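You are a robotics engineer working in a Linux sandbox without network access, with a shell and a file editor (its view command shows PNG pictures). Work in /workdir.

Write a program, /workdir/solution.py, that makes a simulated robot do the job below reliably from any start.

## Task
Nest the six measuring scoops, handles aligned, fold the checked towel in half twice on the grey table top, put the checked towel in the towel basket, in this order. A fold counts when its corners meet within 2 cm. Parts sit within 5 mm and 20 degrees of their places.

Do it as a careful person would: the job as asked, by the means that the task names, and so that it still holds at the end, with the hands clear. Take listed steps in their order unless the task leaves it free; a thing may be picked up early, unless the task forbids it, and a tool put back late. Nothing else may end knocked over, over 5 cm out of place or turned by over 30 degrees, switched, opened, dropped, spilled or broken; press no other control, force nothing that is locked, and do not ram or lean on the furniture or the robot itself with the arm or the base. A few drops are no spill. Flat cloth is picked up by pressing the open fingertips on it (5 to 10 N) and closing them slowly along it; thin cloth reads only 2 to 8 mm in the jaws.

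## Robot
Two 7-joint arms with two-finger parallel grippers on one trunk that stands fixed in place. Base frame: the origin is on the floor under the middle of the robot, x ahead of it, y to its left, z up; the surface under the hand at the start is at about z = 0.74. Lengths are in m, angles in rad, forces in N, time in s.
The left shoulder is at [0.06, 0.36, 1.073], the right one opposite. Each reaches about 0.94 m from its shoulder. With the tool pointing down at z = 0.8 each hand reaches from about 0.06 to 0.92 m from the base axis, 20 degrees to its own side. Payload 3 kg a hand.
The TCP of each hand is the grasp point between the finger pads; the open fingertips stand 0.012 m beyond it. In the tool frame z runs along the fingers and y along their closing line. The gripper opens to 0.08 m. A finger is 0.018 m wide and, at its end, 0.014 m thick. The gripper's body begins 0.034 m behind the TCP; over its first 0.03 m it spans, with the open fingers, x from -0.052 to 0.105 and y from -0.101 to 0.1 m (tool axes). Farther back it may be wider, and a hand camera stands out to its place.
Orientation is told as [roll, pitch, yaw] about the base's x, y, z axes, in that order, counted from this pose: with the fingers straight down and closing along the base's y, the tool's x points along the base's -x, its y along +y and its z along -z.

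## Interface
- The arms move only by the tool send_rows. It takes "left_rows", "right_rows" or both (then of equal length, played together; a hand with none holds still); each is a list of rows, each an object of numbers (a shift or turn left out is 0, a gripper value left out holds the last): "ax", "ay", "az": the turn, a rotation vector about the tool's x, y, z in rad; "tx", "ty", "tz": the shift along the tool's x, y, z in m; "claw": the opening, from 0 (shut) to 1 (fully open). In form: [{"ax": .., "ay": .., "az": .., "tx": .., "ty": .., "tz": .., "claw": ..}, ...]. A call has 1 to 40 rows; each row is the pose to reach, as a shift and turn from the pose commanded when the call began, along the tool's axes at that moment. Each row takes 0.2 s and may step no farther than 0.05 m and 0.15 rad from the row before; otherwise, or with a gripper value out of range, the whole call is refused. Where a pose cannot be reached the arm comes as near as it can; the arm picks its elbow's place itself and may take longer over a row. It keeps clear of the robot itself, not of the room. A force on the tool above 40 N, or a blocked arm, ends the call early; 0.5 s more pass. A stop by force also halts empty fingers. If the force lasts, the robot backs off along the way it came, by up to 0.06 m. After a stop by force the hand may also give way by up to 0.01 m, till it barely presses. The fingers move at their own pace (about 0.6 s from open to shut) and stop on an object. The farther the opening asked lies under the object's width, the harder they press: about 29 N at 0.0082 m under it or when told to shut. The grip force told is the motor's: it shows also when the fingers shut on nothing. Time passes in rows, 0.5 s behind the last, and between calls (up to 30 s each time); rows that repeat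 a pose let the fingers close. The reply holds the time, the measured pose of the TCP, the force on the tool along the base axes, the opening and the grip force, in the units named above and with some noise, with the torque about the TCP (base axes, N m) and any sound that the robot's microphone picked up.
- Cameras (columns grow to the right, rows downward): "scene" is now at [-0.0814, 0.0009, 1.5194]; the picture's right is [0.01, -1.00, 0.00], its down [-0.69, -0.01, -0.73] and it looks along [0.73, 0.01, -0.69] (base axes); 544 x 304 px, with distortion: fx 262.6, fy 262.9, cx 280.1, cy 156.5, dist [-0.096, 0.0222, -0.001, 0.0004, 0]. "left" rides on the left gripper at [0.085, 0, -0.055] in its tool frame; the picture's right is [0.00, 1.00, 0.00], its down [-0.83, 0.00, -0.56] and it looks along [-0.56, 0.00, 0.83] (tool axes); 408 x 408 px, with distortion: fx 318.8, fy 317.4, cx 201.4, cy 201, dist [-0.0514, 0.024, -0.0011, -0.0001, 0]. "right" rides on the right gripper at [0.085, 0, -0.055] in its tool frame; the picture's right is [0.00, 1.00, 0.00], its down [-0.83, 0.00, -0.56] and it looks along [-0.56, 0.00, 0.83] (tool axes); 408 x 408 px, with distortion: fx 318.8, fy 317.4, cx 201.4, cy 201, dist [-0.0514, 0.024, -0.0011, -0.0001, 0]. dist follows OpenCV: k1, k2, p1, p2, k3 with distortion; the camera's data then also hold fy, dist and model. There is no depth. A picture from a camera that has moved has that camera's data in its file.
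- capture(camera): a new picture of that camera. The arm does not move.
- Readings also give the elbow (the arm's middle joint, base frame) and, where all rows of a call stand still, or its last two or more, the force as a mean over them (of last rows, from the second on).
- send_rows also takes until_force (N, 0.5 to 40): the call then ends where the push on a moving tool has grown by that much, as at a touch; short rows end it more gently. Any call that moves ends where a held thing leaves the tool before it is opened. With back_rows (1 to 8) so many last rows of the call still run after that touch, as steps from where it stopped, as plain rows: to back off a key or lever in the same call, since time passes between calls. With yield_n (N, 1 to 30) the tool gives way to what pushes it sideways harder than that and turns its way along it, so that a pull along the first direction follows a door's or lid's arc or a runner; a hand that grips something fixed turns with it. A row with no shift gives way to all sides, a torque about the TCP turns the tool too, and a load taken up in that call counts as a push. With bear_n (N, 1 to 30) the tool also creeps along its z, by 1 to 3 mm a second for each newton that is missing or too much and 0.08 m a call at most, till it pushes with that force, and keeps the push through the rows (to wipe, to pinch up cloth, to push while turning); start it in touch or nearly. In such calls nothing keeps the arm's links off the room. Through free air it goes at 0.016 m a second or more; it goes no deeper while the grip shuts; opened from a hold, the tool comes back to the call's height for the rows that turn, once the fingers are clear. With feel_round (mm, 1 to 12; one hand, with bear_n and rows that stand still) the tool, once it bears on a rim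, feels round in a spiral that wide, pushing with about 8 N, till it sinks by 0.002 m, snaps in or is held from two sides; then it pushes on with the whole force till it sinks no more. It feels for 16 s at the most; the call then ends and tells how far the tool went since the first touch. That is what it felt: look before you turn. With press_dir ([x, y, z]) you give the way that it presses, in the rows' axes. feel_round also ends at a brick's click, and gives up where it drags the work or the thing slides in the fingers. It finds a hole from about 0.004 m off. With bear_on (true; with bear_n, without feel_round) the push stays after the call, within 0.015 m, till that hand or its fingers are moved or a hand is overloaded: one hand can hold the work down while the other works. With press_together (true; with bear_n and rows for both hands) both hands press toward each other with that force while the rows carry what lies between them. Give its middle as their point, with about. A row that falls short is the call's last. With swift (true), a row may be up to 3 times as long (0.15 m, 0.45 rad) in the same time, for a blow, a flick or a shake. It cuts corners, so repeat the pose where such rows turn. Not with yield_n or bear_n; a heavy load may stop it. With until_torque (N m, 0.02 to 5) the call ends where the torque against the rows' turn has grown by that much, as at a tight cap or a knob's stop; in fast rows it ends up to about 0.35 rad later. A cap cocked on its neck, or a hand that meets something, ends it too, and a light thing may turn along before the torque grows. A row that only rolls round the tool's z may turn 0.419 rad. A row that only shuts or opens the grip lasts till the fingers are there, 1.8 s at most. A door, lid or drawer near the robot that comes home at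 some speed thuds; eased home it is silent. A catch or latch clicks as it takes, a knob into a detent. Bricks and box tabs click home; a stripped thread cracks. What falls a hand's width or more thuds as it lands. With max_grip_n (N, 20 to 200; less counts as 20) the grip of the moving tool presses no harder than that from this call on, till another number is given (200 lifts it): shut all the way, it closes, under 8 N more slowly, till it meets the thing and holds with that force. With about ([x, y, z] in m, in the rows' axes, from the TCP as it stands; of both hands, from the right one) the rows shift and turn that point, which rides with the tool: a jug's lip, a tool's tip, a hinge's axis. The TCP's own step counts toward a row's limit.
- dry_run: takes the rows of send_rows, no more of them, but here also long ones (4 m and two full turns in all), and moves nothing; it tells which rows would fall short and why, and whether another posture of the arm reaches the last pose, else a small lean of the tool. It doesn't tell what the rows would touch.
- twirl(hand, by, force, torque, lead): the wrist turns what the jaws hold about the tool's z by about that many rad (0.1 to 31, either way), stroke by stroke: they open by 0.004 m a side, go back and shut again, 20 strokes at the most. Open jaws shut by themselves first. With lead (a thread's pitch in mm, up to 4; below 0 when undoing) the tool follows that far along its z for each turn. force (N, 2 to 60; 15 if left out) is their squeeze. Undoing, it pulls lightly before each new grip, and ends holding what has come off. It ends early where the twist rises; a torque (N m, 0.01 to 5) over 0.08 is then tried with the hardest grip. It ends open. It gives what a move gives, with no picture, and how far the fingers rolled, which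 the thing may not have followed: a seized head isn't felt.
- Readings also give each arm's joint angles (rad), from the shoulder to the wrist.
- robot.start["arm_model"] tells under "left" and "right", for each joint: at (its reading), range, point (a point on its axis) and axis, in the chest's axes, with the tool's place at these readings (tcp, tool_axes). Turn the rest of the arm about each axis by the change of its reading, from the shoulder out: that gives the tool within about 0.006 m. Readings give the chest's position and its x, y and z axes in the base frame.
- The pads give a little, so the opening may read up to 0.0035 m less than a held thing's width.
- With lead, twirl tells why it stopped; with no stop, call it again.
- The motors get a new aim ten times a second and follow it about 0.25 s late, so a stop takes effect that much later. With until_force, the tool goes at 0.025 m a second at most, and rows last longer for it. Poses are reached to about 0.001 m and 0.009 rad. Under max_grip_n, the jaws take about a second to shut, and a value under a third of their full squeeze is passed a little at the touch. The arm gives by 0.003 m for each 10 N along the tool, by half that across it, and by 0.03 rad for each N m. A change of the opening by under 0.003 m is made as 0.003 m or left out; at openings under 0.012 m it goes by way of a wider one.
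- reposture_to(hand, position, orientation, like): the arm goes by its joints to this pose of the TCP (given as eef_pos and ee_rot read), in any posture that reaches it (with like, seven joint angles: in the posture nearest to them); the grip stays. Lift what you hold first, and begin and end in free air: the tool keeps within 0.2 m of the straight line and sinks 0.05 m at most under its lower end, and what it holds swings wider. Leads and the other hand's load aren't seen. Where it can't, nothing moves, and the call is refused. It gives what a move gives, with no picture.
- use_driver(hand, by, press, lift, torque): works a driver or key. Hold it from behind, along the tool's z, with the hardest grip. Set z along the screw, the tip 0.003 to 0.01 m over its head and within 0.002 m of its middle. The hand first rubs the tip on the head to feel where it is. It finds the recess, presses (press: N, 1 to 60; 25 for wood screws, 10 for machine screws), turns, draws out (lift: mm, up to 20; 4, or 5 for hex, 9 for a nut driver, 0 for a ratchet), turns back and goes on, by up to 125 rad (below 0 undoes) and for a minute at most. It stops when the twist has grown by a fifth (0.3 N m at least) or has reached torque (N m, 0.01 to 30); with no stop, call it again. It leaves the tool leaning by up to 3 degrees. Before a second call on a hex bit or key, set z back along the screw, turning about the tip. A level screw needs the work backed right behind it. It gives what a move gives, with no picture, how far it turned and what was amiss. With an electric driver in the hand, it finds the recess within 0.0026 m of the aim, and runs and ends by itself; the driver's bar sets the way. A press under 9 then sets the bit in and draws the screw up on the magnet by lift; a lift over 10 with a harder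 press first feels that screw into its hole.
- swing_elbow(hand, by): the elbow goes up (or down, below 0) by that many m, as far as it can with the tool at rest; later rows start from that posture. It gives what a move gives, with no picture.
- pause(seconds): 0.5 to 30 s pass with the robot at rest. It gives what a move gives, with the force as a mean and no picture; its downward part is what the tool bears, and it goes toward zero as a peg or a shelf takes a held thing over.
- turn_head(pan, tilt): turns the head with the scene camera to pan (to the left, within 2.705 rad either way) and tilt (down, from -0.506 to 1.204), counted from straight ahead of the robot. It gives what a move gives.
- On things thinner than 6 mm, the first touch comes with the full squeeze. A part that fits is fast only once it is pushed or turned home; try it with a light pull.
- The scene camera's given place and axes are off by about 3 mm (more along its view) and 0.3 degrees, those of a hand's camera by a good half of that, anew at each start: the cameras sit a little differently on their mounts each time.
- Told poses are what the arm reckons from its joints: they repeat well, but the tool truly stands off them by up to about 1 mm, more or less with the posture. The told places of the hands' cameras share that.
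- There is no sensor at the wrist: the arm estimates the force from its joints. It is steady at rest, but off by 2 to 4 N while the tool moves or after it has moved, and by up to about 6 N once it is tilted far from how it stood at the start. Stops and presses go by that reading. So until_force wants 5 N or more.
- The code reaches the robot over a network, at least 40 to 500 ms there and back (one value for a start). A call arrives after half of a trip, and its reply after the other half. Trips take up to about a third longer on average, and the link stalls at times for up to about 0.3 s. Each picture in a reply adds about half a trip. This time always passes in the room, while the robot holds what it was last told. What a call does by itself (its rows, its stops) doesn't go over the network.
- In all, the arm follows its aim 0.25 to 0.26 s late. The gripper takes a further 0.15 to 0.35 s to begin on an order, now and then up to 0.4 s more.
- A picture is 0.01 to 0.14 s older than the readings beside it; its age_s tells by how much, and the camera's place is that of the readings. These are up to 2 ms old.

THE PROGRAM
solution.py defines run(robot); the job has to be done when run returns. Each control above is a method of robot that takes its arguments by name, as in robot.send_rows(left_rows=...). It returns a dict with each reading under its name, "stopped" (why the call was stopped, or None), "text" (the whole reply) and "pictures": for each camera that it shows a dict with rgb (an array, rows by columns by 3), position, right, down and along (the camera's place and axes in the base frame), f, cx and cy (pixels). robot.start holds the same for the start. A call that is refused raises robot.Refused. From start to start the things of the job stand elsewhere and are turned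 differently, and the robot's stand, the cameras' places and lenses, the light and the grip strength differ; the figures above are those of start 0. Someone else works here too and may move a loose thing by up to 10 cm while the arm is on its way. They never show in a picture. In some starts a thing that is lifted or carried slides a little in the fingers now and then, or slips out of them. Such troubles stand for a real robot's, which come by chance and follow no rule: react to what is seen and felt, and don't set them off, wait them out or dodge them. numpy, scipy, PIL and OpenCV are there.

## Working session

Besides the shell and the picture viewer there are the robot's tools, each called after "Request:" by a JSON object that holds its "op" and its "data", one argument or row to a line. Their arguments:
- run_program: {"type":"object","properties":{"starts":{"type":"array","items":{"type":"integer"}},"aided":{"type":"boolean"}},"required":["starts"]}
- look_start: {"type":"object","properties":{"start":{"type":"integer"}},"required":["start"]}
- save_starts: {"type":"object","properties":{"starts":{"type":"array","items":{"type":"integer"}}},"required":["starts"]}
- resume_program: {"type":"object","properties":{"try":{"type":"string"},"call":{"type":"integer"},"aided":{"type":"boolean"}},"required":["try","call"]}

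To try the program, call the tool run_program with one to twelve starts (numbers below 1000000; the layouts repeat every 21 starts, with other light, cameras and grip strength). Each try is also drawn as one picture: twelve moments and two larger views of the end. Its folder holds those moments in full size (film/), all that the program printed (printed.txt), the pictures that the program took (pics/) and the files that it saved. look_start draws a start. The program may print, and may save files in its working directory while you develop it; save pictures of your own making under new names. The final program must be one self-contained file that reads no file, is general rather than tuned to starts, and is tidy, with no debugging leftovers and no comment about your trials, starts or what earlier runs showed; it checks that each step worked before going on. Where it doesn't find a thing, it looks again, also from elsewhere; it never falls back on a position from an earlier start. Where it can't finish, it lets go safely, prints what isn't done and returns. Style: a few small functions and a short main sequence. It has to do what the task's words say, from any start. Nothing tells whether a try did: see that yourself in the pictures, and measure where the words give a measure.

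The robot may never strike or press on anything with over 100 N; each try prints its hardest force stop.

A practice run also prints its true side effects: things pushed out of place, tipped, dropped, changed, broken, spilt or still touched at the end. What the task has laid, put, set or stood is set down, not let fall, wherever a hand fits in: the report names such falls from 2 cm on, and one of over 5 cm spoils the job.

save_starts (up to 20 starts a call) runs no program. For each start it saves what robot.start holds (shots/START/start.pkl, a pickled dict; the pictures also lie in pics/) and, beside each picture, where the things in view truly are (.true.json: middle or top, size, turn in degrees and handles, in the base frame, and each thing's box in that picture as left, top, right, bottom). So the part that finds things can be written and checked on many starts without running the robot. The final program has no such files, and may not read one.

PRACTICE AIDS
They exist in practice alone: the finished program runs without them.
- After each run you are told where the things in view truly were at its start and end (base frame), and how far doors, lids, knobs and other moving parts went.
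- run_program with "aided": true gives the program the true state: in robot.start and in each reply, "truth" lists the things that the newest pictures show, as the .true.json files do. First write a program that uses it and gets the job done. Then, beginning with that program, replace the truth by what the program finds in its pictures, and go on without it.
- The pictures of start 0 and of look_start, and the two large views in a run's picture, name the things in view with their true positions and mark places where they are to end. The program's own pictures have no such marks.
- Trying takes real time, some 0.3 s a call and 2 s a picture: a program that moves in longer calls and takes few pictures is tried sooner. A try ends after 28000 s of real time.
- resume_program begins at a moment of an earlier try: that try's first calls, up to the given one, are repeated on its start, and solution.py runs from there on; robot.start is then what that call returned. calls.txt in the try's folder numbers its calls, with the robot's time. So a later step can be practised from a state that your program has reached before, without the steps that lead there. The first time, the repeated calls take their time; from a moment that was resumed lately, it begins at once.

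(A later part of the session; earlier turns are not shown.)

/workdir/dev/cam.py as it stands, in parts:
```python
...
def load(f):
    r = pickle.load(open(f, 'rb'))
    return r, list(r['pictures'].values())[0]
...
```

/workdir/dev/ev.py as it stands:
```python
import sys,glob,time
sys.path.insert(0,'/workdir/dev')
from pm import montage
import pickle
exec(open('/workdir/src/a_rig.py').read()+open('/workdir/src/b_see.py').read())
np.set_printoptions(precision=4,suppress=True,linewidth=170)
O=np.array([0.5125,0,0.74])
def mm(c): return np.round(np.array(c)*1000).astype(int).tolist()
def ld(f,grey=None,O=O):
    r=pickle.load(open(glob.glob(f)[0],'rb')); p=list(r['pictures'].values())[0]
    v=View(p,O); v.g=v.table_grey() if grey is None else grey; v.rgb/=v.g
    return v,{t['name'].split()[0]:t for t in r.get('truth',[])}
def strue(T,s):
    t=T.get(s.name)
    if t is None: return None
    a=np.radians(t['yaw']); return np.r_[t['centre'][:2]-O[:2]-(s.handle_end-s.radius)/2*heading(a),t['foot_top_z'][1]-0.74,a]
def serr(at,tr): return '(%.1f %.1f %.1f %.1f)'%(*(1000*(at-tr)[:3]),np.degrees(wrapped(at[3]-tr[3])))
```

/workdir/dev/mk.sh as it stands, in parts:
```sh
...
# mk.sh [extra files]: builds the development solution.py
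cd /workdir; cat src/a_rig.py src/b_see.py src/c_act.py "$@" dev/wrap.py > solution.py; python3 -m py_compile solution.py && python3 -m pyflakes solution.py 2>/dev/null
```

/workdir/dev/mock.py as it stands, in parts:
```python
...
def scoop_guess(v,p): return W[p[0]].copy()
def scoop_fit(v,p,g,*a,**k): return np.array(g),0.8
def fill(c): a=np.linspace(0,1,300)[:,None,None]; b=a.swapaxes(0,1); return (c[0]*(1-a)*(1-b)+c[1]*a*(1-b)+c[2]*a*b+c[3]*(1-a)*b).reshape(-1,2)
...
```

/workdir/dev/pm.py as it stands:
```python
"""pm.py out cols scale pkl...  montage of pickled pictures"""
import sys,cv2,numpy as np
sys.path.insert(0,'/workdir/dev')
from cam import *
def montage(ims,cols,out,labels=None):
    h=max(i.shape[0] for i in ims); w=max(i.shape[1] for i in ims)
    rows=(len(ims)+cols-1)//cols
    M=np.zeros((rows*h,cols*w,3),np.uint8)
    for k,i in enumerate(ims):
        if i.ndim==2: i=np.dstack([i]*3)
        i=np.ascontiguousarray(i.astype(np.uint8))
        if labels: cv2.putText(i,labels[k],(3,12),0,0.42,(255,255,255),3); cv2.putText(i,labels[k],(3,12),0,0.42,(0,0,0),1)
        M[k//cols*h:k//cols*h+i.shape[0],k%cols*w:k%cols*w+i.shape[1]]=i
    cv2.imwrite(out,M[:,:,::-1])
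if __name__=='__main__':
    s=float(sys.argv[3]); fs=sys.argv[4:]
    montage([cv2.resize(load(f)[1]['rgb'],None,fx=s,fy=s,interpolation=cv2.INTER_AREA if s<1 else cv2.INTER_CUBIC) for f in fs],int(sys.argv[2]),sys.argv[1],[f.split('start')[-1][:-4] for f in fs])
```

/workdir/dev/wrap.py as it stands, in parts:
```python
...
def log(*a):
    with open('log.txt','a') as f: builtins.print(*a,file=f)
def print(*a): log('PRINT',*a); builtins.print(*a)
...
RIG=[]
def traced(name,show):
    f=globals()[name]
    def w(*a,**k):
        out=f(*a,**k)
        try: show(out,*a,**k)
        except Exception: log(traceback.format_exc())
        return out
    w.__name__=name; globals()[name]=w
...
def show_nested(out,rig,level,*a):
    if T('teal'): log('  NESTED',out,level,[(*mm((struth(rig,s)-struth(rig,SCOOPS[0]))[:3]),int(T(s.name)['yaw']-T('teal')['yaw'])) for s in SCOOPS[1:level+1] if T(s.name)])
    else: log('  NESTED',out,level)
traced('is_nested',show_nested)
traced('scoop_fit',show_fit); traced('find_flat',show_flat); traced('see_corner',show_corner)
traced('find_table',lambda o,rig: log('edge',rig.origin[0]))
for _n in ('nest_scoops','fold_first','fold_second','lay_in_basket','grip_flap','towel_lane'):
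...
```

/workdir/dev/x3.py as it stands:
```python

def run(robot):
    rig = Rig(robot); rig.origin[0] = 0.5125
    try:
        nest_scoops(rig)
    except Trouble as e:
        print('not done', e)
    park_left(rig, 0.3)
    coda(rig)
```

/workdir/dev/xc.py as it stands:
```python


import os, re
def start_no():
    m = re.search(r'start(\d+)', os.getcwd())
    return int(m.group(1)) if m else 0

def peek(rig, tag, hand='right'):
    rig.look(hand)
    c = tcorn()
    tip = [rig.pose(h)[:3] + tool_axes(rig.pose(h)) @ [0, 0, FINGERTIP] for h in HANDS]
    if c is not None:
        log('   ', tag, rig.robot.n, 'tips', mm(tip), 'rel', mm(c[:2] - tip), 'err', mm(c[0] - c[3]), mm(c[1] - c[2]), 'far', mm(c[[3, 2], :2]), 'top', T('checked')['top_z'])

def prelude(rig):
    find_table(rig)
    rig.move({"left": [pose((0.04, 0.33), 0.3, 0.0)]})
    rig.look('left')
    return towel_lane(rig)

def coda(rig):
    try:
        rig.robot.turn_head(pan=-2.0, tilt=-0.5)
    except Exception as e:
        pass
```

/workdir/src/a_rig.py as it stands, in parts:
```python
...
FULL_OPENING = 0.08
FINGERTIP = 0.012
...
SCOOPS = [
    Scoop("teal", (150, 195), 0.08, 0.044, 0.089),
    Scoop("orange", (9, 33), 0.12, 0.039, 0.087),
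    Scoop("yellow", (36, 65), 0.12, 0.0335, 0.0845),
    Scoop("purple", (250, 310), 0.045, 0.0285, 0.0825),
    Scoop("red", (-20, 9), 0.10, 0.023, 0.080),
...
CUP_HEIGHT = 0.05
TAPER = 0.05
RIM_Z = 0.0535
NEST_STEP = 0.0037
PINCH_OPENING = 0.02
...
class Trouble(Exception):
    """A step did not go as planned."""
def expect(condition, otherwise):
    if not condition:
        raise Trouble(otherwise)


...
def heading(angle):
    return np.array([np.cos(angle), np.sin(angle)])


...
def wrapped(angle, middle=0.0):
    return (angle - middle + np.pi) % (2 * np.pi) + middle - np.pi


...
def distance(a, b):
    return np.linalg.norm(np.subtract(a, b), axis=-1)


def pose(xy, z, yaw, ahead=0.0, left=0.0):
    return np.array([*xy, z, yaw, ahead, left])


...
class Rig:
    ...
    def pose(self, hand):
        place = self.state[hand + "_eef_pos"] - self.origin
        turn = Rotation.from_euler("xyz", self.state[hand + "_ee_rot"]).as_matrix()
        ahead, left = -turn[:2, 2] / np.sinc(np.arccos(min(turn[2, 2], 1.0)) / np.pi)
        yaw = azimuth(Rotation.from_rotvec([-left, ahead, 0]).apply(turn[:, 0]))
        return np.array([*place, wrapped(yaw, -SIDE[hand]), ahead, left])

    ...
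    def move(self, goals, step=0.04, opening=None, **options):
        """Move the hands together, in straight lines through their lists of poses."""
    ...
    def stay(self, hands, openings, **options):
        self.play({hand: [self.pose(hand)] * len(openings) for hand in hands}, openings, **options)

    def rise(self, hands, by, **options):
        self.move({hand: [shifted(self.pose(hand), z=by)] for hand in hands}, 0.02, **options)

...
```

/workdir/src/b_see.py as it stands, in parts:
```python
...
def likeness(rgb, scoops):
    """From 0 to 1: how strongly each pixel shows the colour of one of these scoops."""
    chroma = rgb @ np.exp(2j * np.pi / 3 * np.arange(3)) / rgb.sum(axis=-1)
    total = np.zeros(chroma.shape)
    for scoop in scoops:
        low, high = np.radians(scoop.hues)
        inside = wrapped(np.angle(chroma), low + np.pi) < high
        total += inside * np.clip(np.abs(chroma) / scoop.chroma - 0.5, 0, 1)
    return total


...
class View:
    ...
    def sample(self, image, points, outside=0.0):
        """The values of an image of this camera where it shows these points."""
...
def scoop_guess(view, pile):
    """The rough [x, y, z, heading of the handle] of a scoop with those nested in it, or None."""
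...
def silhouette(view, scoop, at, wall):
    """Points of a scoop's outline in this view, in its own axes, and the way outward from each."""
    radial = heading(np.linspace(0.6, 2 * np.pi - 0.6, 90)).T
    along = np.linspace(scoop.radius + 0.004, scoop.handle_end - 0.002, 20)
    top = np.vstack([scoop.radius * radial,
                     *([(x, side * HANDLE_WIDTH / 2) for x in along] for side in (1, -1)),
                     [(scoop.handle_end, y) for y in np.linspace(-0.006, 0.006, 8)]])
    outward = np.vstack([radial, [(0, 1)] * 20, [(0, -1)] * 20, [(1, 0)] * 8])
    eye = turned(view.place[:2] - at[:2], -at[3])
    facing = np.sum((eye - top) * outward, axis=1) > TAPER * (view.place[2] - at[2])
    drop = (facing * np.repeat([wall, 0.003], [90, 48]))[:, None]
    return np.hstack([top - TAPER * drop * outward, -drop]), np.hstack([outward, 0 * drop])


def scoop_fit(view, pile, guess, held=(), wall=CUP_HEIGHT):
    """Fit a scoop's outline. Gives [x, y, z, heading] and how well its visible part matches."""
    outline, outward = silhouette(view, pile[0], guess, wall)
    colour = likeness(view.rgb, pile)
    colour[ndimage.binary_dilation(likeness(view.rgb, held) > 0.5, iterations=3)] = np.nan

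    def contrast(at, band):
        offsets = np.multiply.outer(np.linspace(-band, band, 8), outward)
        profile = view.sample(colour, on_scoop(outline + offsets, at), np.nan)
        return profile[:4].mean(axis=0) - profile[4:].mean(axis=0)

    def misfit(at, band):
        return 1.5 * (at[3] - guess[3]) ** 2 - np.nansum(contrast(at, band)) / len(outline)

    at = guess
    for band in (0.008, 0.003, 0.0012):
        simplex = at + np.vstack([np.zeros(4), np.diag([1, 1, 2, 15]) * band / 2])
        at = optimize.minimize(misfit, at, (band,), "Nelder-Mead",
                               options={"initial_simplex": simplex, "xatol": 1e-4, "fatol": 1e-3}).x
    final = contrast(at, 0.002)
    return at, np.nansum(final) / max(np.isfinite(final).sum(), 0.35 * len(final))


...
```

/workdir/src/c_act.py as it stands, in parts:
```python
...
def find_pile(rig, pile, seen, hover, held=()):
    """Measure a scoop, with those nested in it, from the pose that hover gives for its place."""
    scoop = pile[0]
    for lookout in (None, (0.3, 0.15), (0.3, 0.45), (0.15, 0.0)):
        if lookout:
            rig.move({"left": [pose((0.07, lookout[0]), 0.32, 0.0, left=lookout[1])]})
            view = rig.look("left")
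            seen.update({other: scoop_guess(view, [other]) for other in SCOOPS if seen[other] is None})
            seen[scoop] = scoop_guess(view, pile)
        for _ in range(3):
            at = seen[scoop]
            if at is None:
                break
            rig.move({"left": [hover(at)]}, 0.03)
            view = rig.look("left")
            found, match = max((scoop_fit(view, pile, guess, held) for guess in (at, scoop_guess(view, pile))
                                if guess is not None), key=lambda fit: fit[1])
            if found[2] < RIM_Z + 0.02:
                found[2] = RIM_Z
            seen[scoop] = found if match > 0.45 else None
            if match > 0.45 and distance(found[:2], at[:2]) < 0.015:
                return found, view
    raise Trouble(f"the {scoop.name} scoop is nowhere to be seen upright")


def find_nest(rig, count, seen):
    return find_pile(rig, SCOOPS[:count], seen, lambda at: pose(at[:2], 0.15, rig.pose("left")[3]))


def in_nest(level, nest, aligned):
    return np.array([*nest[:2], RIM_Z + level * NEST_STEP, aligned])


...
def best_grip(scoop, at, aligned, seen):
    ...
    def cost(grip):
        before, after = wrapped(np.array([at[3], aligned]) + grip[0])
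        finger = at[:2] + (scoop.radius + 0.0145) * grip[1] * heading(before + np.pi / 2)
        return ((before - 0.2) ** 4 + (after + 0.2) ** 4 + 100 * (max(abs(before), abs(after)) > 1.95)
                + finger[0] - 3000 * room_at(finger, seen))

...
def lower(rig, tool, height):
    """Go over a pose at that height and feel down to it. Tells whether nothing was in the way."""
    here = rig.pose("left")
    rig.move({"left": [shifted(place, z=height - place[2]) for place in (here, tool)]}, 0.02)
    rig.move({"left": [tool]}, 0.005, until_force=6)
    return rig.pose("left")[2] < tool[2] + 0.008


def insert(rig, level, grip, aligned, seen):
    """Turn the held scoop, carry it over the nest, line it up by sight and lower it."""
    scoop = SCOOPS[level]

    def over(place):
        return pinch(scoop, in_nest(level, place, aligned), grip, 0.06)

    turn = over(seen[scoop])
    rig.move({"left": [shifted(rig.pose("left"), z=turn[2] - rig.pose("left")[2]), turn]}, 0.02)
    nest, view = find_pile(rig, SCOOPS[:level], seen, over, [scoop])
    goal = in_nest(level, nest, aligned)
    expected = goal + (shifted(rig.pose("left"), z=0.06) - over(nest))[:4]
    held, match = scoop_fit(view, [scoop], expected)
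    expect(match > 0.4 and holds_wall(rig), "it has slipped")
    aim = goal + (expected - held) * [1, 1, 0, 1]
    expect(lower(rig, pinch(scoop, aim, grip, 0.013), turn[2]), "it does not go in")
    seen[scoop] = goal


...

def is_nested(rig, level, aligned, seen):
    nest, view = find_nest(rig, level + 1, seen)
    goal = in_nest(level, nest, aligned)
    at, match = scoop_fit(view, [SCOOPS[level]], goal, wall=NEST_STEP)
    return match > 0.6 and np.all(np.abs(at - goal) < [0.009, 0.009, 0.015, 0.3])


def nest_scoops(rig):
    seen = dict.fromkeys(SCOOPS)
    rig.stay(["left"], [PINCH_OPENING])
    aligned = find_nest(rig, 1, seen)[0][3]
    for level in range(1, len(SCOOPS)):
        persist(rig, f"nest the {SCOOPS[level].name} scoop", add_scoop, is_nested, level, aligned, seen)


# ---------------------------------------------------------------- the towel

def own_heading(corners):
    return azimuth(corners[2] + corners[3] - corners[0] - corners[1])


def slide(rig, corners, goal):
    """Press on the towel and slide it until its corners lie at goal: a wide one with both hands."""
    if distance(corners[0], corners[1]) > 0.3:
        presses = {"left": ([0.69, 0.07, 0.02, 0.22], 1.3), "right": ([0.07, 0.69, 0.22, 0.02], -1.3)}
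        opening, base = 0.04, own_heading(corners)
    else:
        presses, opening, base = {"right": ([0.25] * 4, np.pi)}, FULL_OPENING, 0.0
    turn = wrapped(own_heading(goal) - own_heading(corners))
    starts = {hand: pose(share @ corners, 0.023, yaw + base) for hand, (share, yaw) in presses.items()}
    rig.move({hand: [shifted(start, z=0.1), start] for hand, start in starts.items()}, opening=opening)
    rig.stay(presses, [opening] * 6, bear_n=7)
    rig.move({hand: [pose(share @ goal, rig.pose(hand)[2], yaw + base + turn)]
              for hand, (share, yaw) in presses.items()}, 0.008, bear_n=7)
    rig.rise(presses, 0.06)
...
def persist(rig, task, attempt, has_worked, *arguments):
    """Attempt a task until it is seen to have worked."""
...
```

View /tmp/m.png

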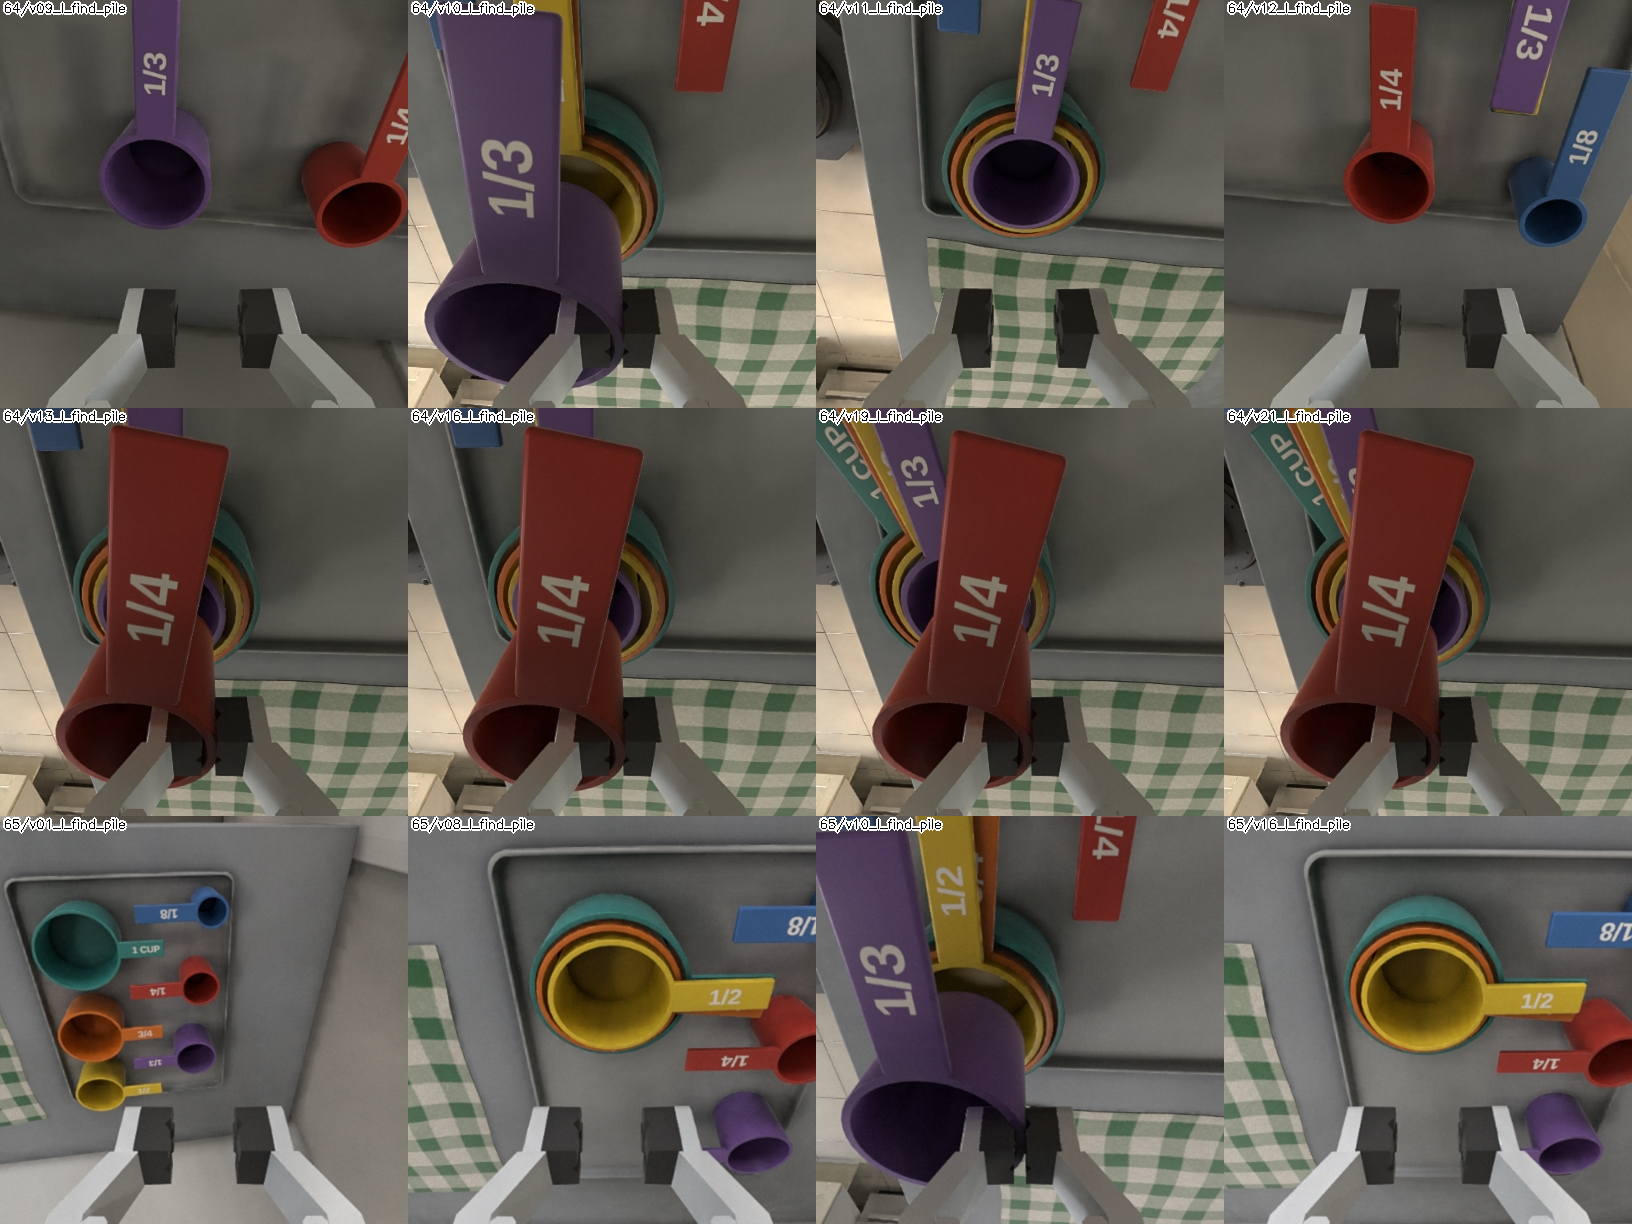

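```bash
cd /workdir && cat > dev/e19.py <<'EOF'
exec(open('/workdir/dev/ev.py').read())
def ld2(f):
    r=pickle.load(open(glob.glob(f)[0],'rb')); g=r['grey'].get('left'); return ld(f,g)
ims=[];lab=[]
for st,n,k in ((65,8,3),(65,16,3),(62,8,3),(62,27,5),(64,8,3),(56,17,6),(60,17,6),(63,17,6)):
    v,T=ld2('/workdir/runs/031_start%d/v%02d*'%(st,n))
    im=np.clip(v.rgb*1.3,0,255); c=np.clip(likeness(v.rgb,SCOOPS[:k]),0,1)*255
    ims+= [im[30:270,90:330],c[30:270,90:330]]; lab+=['%d/%d'%(st,n),'']
montage([cv2.resize(i,None,fx=1.6,fy=1.6) for i in ims],4,'/tmp/m.png',lab)
EOF
python3 dev/e19.py
```

```text
(no output)
```

View /tmp/m.png

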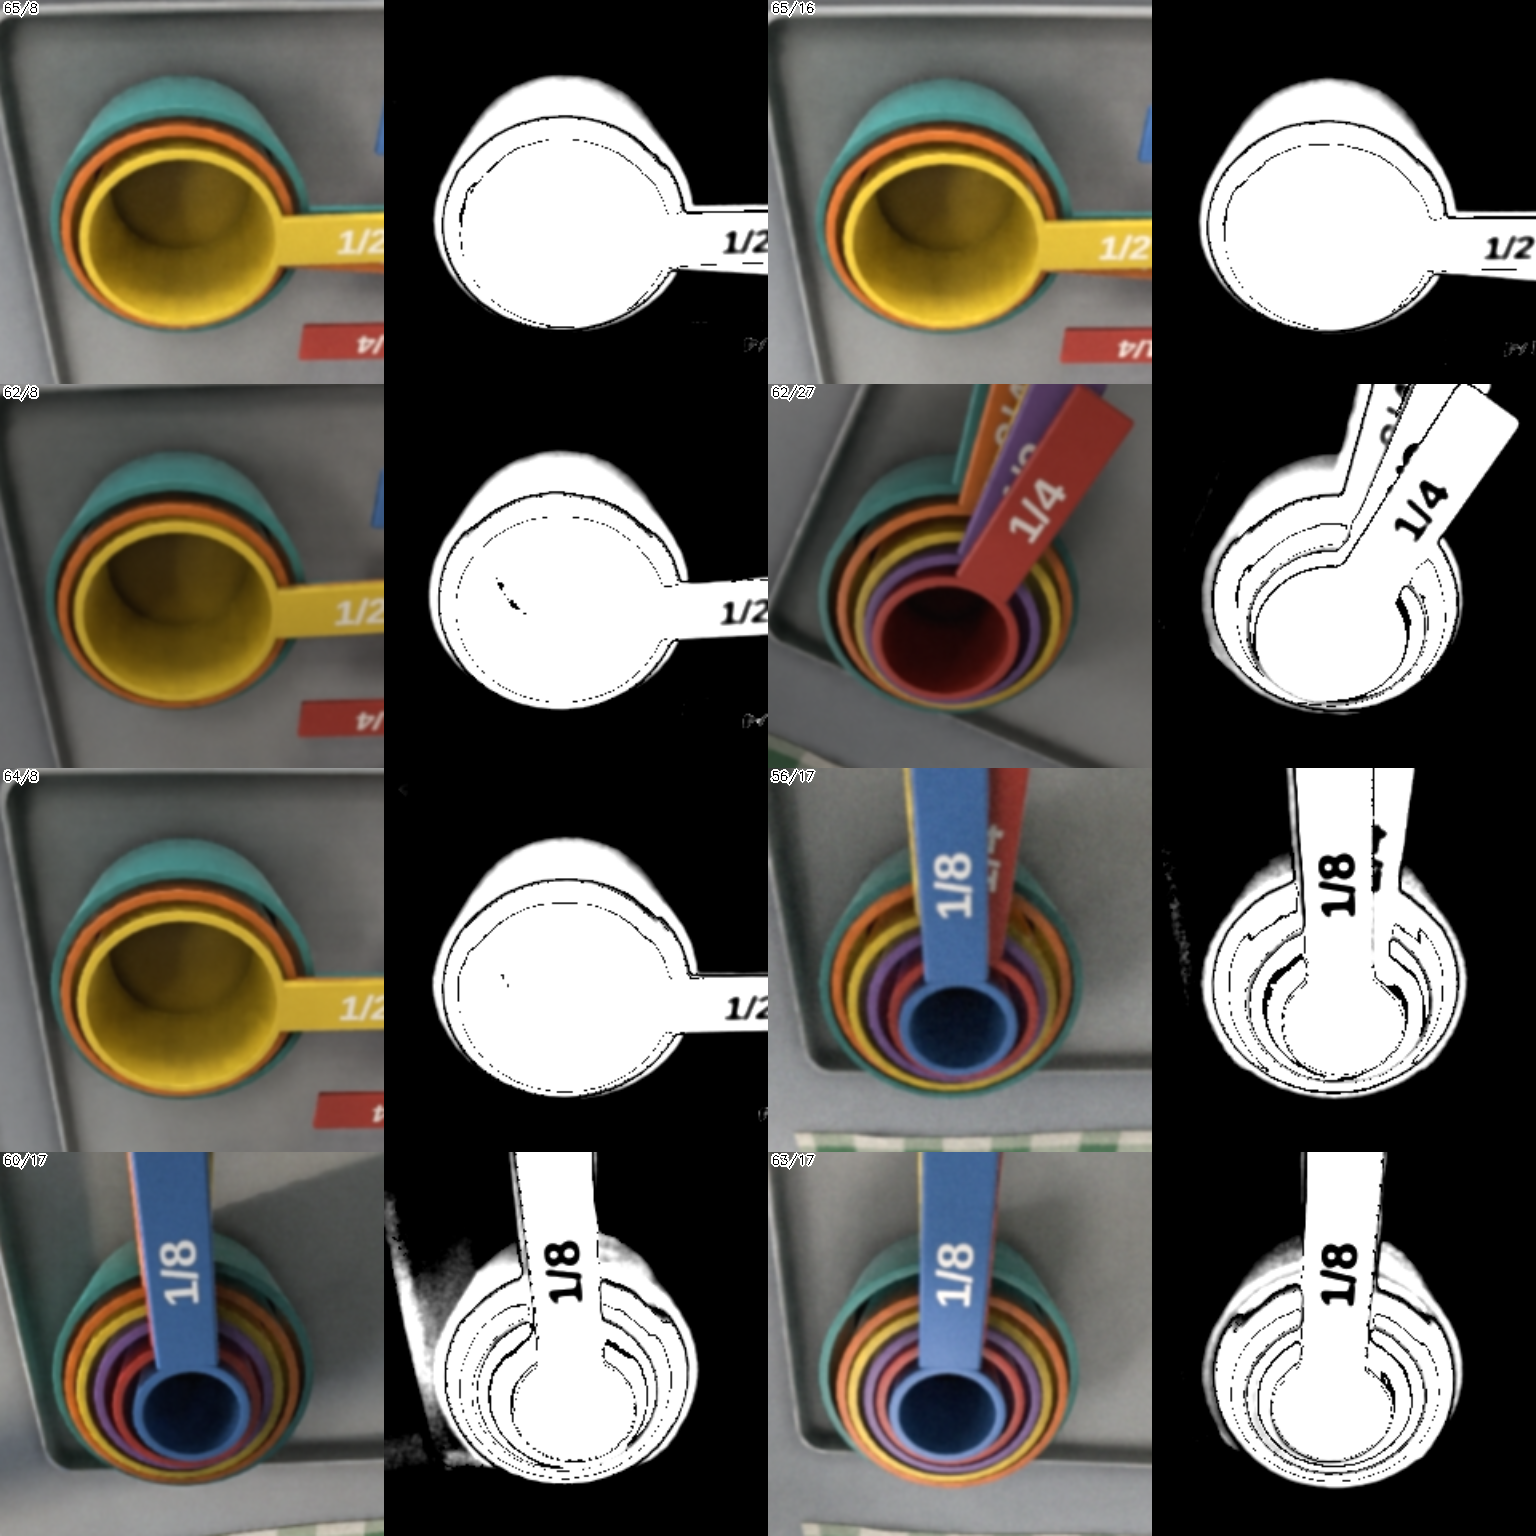

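```bash
cd /workdir && python3 - <<'EOF'
b=open('src/b_see.py').read()
b=b.replace('''        total += inside * np.clip(np.abs(chroma) / scoop.chroma - 0.5, 0, 1)
    return total
''','''        total += inside * np.clip(np.abs(chroma) / scoop.chroma - 0.5, 0, 1)
    return ndimage.grey_closing(total, 4)
''')
b=b.replace('''    outline, outward = silhouette(view, pile[0], guess, wall)
''','''    outline, outward = (part[:CUP_POINTS if pile[1:] else None] for part in silhouette(view, pile[0], guess, wall))
''')
b=b.replace('''2 * np.pi - 0.6, 90)''','''2 * np.pi - 0.6, CUP_POINTS)''').replace("[wall, 0.003], [90, 48]","[wall, 0.003], [CUP_POINTS, 48]")
b=b.replace('''    final = contrast(at, 0.002)
    return at, np.nansum(final) / max(np.isfinite(final).sum(), 0.35 * len(final))
''','''    cup = contrast(at, 0.003)[:CUP_POINTS]
    return at, np.nansum(cup) / max(np.isfinite(cup).sum(), 0.35 * CUP_POINTS)


def handle_fan(view, nest, aligned):
    """The middle and the width of the angle that the nest's handles cover."""
    angles = aligned + np.arange(-1.3, 1.3, 0.01)
    ring = np.c_[nest[:2] + 0.062 * heading(angles).T, np.full_like(angles, RIM_Z + 2.5 * NEST_STEP)]
    covered = angles[ndimage.binary_opening(view.sample(likeness(view.rgb, SCOOPS), ring) > 0.8, iterations=3)]
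    expect(len(covered), "the handles are not in sight")
    return (covered[0] + covered[-1]) / 2, covered[-1] - covered[0]
''')
open('src/b_see.py','w').write(b)
a=open('src/a_rig.py').read()
a=a.replace("TAPER = 0.05\n","CUP_POINTS = 90\nTAPER = 0.05\n")
open('src/a_rig.py','w').write(a)
EOF
cat > dev/e20.py <<'EOF'
exec(open('/workdir/dev/ev.py').read())
import re,collections
res=collections.defaultdict(list)
for d in sorted(glob.glob('/workdir/runs/%s_*'%sys.argv[1])):
    g=None; level=1
    for l in open(d+'/log.txt'):
        w=l.split()
        if w[0]=='NESTED': level=int(w[2])+(w[1]=='True')
        if w[0]!='fit': continue
        key=(int(w[1]),w[2],w[3])
        if key==g: continue
        g=key; n,who,name=key
        r=pickle.load(open(glob.glob(d+'/v%02d*'%n)[0],'rb')); v,T=ld(d+'/v%02d*'%n,r['grey'].get('left'))
        s=[s for s in SCOOPS if s.name==name][0]; tr=strue(T,s)
        if tr is None: continue
        pile=[s]; held=(); wall=CUP_HEIGHT
        if name=='teal': pile=SCOOPS[:level+(who=='find_nest' and n>2)]; held=[SCOOPS[level]] if who=='insert' else ()
        if who=='is_nested': wall=NEST_STEP
        at,q=scoop_fit(v,pile,tr+[.002,-.002,0,.03],held,wall)
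        gs=scoop_guess(v,pile) if who in('add_scoop','find_nest') else tr
        ge=[99,99] if gs is None else [distance(gs[:2],tr[:2])*1000,abs(np.degrees(wrapped(gs[3]-tr[3])))*(len(pile)==1)]
        res[(who,name,level if name=='teal' else 0)].append([q,*ge,*(at-tr)[:3]*1000,np.degrees(wrapped(at[3]-tr[3]))])
        if max(ge)>12: print(d[-2:],key,np.round(ge))
for k,v in sorted(res.items()):
    v=np.array(v); print(k,len(v),'q %.2f..%.2f'%(v[:,0].min(),np.median(v[:,0])),'guess',v[:,1:3].max(0).round(),'mean',v[:,3:].mean(0).round(1),'sd',v[:,3:].std(0).round(1))
EOF
time python3 dev/e20.py 031
```

```text
62 (47, 'add_scoop', 'blue') [99 99]
65 (18, 'find_nest', 'teal') [199.   0.]
('add_scoop', 'blue', 0) 13 q 0.00..0.83 guess [99. 99.] mean [ 0.5 -2.   0.9 -0.1] sd [1.  1.5 2.2 0.6]
('add_scoop', 'orange', 0) 14 q 0.77..0.85 guess [5. 4.] mean [-0.4 -0.7  0.6  0.5] sd [1.4 1.2 2.2 0.4]
('add_scoop', 'purple', 0) 15 q 0.85..0.88 guess [7. 2.] mean [ 0.4 -1.6  0.4 -0.3] sd [1.1 1.7 2.1 0.2]
('add_scoop', 'red', 0) 16 q 0.82..0.85 guess [5. 2.] mean [-0.3 -2.7  2.6 -0.2] sd [1.1 1.8 2.1 0.2]
('add_scoop', 'yellow', 0) 14 q 0.88..0.90 guess [5. 1.] mean [-1.  -0.7  0.2  0.4] sd [1.4 1.3 2.6 0.2]
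('find_nest', 'teal', 1) 25 q 0.65..0.83 guess [6. 1.] mean [ 0.1 -0.7 -1.4  1.3] sd [1.5 1.4 2.9 1.3]
('find_nest', 'teal', 2) 12 q 0.68..0.80 guess [5. 0.] mean [ 0.1 -0.8 -1.9  2.5] sd [1.6 1.6 2.7 0.9]
('find_nest', 'teal', 3) 16 q 0.00..0.75 guess [199.   0.] mean [ 0.2 -0.3 -1.8  2.8] sd [1.8 1.5 2.5 1.1]
('find_nest', 'teal', 4) 17 q 0.65..0.76 guess [6. 0.] mean [-0.6 -1.  -1.1  1.9] sd [1.3 1.7 2.6 1.1]
('find_nest', 'teal', 5) 13 q 0.64..0.76 guess [6. 0.] mean [-0.8 -0.6 -1.6  2.1] sd [1.7 1.6 2.2 1.4]
('insert', 'blue', 0) 9 q 0.40..0.51 guess [0. 0.] mean [-0.3 -0.9 -1.3 -0.4] sd [1.3 2.  2.4 0.3]
('insert', 'orange', 0) 12 q 0.73..0.76 guess [0. 0.] mean [ 0.1 -0.  -1.4  2.4] sd [1.4 1.4 2.3 1. ]
('insert', 'purple', 0) 12 q 0.46..0.58 guess [0. 0.] mean [-0.8 -2.7 -2.2 -0.6] sd [1.9 1.8 2.5 0.5]
('insert', 'red', 0) 16 q 0.45..0.56 guess [0. 0.] mean [ 0.5  0.4 -0.4 -0.4] sd [2.  1.9 2.3 0.5]
('insert', 'teal', 1) 12 q 0.70..0.88 guess [0. 0.] mean [ 0.2 -0.2 -1.3  0.2] sd [1.4 1.4 2.4 0.7]
('insert', 'teal', 2) 12 q 0.63..0.86 guess [0. 0.] mean [ 0.2 -0.2 -1.4  3. ] sd [1.5 1.4 2.2 1.1]
('insert', 'teal', 3) 16 q 0.52..0.60 guess [0. 0.] mean [-0.2 -0.2 -1.6  4.1] sd [1.7 2.8 3.3 1.7]
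('insert', 'teal', 4) 17 q 0.45..0.65 guess [0. 0.] mean [ 0.7 -0.2 -0.9  2.7] sd [1.8 2.4 3.2 2.4]
('insert', 'teal', 5) 17 q 0.41..0.69 guess [0. 0.] mean [-0.4 -0.2 -2.5  2.1] sd [1.5 2.7 4.6 2.6]
('insert', 'yellow', 0) 12 q 0.70..0.75 guess [0. 0.] mean [-0.1 -0.1 -1.   2.7] sd [1.7 1.4 2.1 1.1]
('is_nested', 'blue', 0) 13 q 0.00..0.92 guess [0. 0.] mean [ 0.4 -0.8 -1.9  0.2] sd [1.6 2.4 4.  0.8]
('is_nested', 'orange', 0) 13 q 0.45..0.89 guess [0. 0.] mean [-2.  -0.5  1.2 -0.4] sd [1.6 1.7 2.6 0.4]
('is_nested', 'purple', 0) 13 q 0.40..0.95 guess [0. 0.] mean [-0.  -1.1 -1.8  0.2] sd [2.  1.6 2.2 1. ]
('is_nested', 'red', 0) 16 q 0.16..0.83 guess [0. 0.] mean [-0.9  0.9  2.8 -0.1] sd [1.5 3.3 3.  0.4]
('is_nested', 'yellow', 0) 12 q 0.78..0.89 guess [0. 0.] mean [-2.  -0.5  1.5 -0.2] sd [1.6 1.5 2.5 0.4]
real	0m40.037s
user	0m36.996s
sys	0m2.008s
```

```bash
cd /workdir && python3 - <<'EOF'
c=open('src/c_act.py').read()
old=c[c.index("            found, match = max(("):c.index('    raise Trouble(f"the {scoop.name} scoop is nowhere')]
c=c.replace(old,'''            guess = at if held else scoop_guess(view, pile)
            found, match = (None, 0) if guess is None else scoop_fit(view, pile, guess, held)
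            seen[scoop] = found if match > 0.5 else None
            if match > 0.5:
                found[2] = found[2] if found[2] > RIM_Z + 0.02 else RIM_Z
                if distance(found[:2], at[:2]) < 0.015:
                    return found, view
''')
c=c.replace('''def find_nest(rig, count, seen):
    return find_pile(rig, SCOOPS[:count], seen, lambda at: pose(at[:2], 0.15, rig.pose("left")[3]))
''','''def find_nest(rig, count, seen, yaw):
    return find_pile(rig, SCOOPS[:count], seen, lambda at: pose(at[:2], 0.15, yaw))
''')
c=c.replace("(before - 0.2) ** 4 + (after + 0.2) ** 4","(before + 0.2) ** 4 + (after - 0.2) ** 4")
c=c.replace("(expected - held) * [1, 1, 0, 1]","(expected - held) * [1, 1, 0, 0]").replace('expect(match > 0.4 and holds_wall','expect(match > 0.45 and holds_wall')
old=c[c.index("def is_nested"):c.index("# ---------------------------------------------------------------- the towel")]
c=c.replace(old,'''def is_nested(rig, level, aligned, seen):
    nest, view = find_nest(rig, level + 1, seen, rig.pose("left")[3])
    goal = in_nest(level, nest, aligned)
    at, match = scoop_fit(view, [SCOOPS[level]], goal, wall=NEST_STEP)
    return match > 0.55 and np.all(np.abs(at - goal)[:3] < [0.01, 0.01, 0.015])


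def align_handles(rig, aligned, seen):
    """Where the handles fan out, squeeze them together between the fingers."""
    for _ in range(3):
        nest, view = find_nest(rig, len(SCOOPS), seen, wrapped(aligned, -1))
        aligned, width = handle_fan(view, nest, aligned)
        if width < 0.44:
            return
        around = pose(nest[:2] + 0.064 * heading(aligned), RIM_Z + FINGERTIP - 0.006, wrapped(aligned, -1))
        rig.stay(["left"], [min(0.06 * width + 0.015, FULL_OPENING)])
        if lower(rig, around, 0.095):
            rig.stay(["left"], [0.0], max_grip_n=20)
            rig.stay(["left"], [0.03], max_grip_n=200)
        rig.rise(["left"], 0.05)
    raise Trouble("could not align the handles")


def nest_scoops(rig):
    seen = dict.fromkeys(SCOOPS)
    rig.move({"right": [pose((0.0, -0.3), 0.3, np.pi)]})
    rig.stay(["left"], [PINCH_OPENING])
    aligned = find_nest(rig, 1, seen, 0.0)[0][3]
    for level in range(1, len(SCOOPS)):
        persist(rig, f"nest the {SCOOPS[level].name} scoop", add_scoop, is_nested, level, aligned, seen)
    align_handles(rig, aligned, seen)


''')
open('src/c_act.py','w').write(c)
w=open('dev/wrap.py').read()
w=w.replace("traced('is_nested',show_nested)\n","traced('is_nested',show_nested)\ntraced('handle_fan',lambda o,*a: (log('  fan',np.round(o,2)),show_nested('fan',RIG[0],5)))\n")
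open('dev/wrap.py','w').write(w)
m=open('dev/mock.py').read()
m=m.replace("def scoop_fit(v,p,g","FAN=[0.3,0.6]\ndef handle_fan(v,n,a): return a,FAN.pop()\ndef scoop_fit(v,p,g")
open('dev/mock.py','w').write(m)
EOF
dev/mk.sh; python3 dev/mock.py; grep -E "add_scoop |align" /tmp/mock/arm.txt | cut -c1-100 | awk 'NR%5==1'; dev/mk.sh dev/xc.py dev/x3.py
```

```text
ok 153 calls 354.1000000000001 s
12 16.0 nest_scoops>add_scoop [0.732, 0.323, 0.818] [0.05, 0.0, -0.0] 0.02 [0.0, 0.0, 0.0] [0.03, 0.
28 34.7 nest_scoops>add_scoop [0.832, 0.318, 0.818] [0.05, 0.0, -0.0] 0.02 [0.0, 0.0, 0.0] [0.03, 0.
44 55.2 nest_scoops>add_scoop [0.756, 0.48, 0.818] [0.05, 0.0, -1.57] 0.02 [0.0, 0.0, 0.0] [0.03, 0.
60 82.7 nest_scoops>add_scoop [0.651, 0.49, 0.818] [0.05, 0.0, -1.57] 0.02 [0.0, 0.0, 0.0] [0.03, 0.
76 109.8 nest_scoops>add_scoop [0.576, 0.5, 0.818] [0.05, 0.0, -1.57] 0.02 [0.0, 0.0, 0.0] [0.03, 0.
90 130.8 nest_scoops>align_handles>find_nest>find_pile [0.622, 0.36, 0.89] [0.0, 0.0, 1.57] 0.02 [0.
96 137.9 nest_scoops>align_handles [0.623, 0.424, 0.8] [0.0, 0.0, 1.57] 0.03 [0.0, 0.0, 0.0] [0.03, 
```

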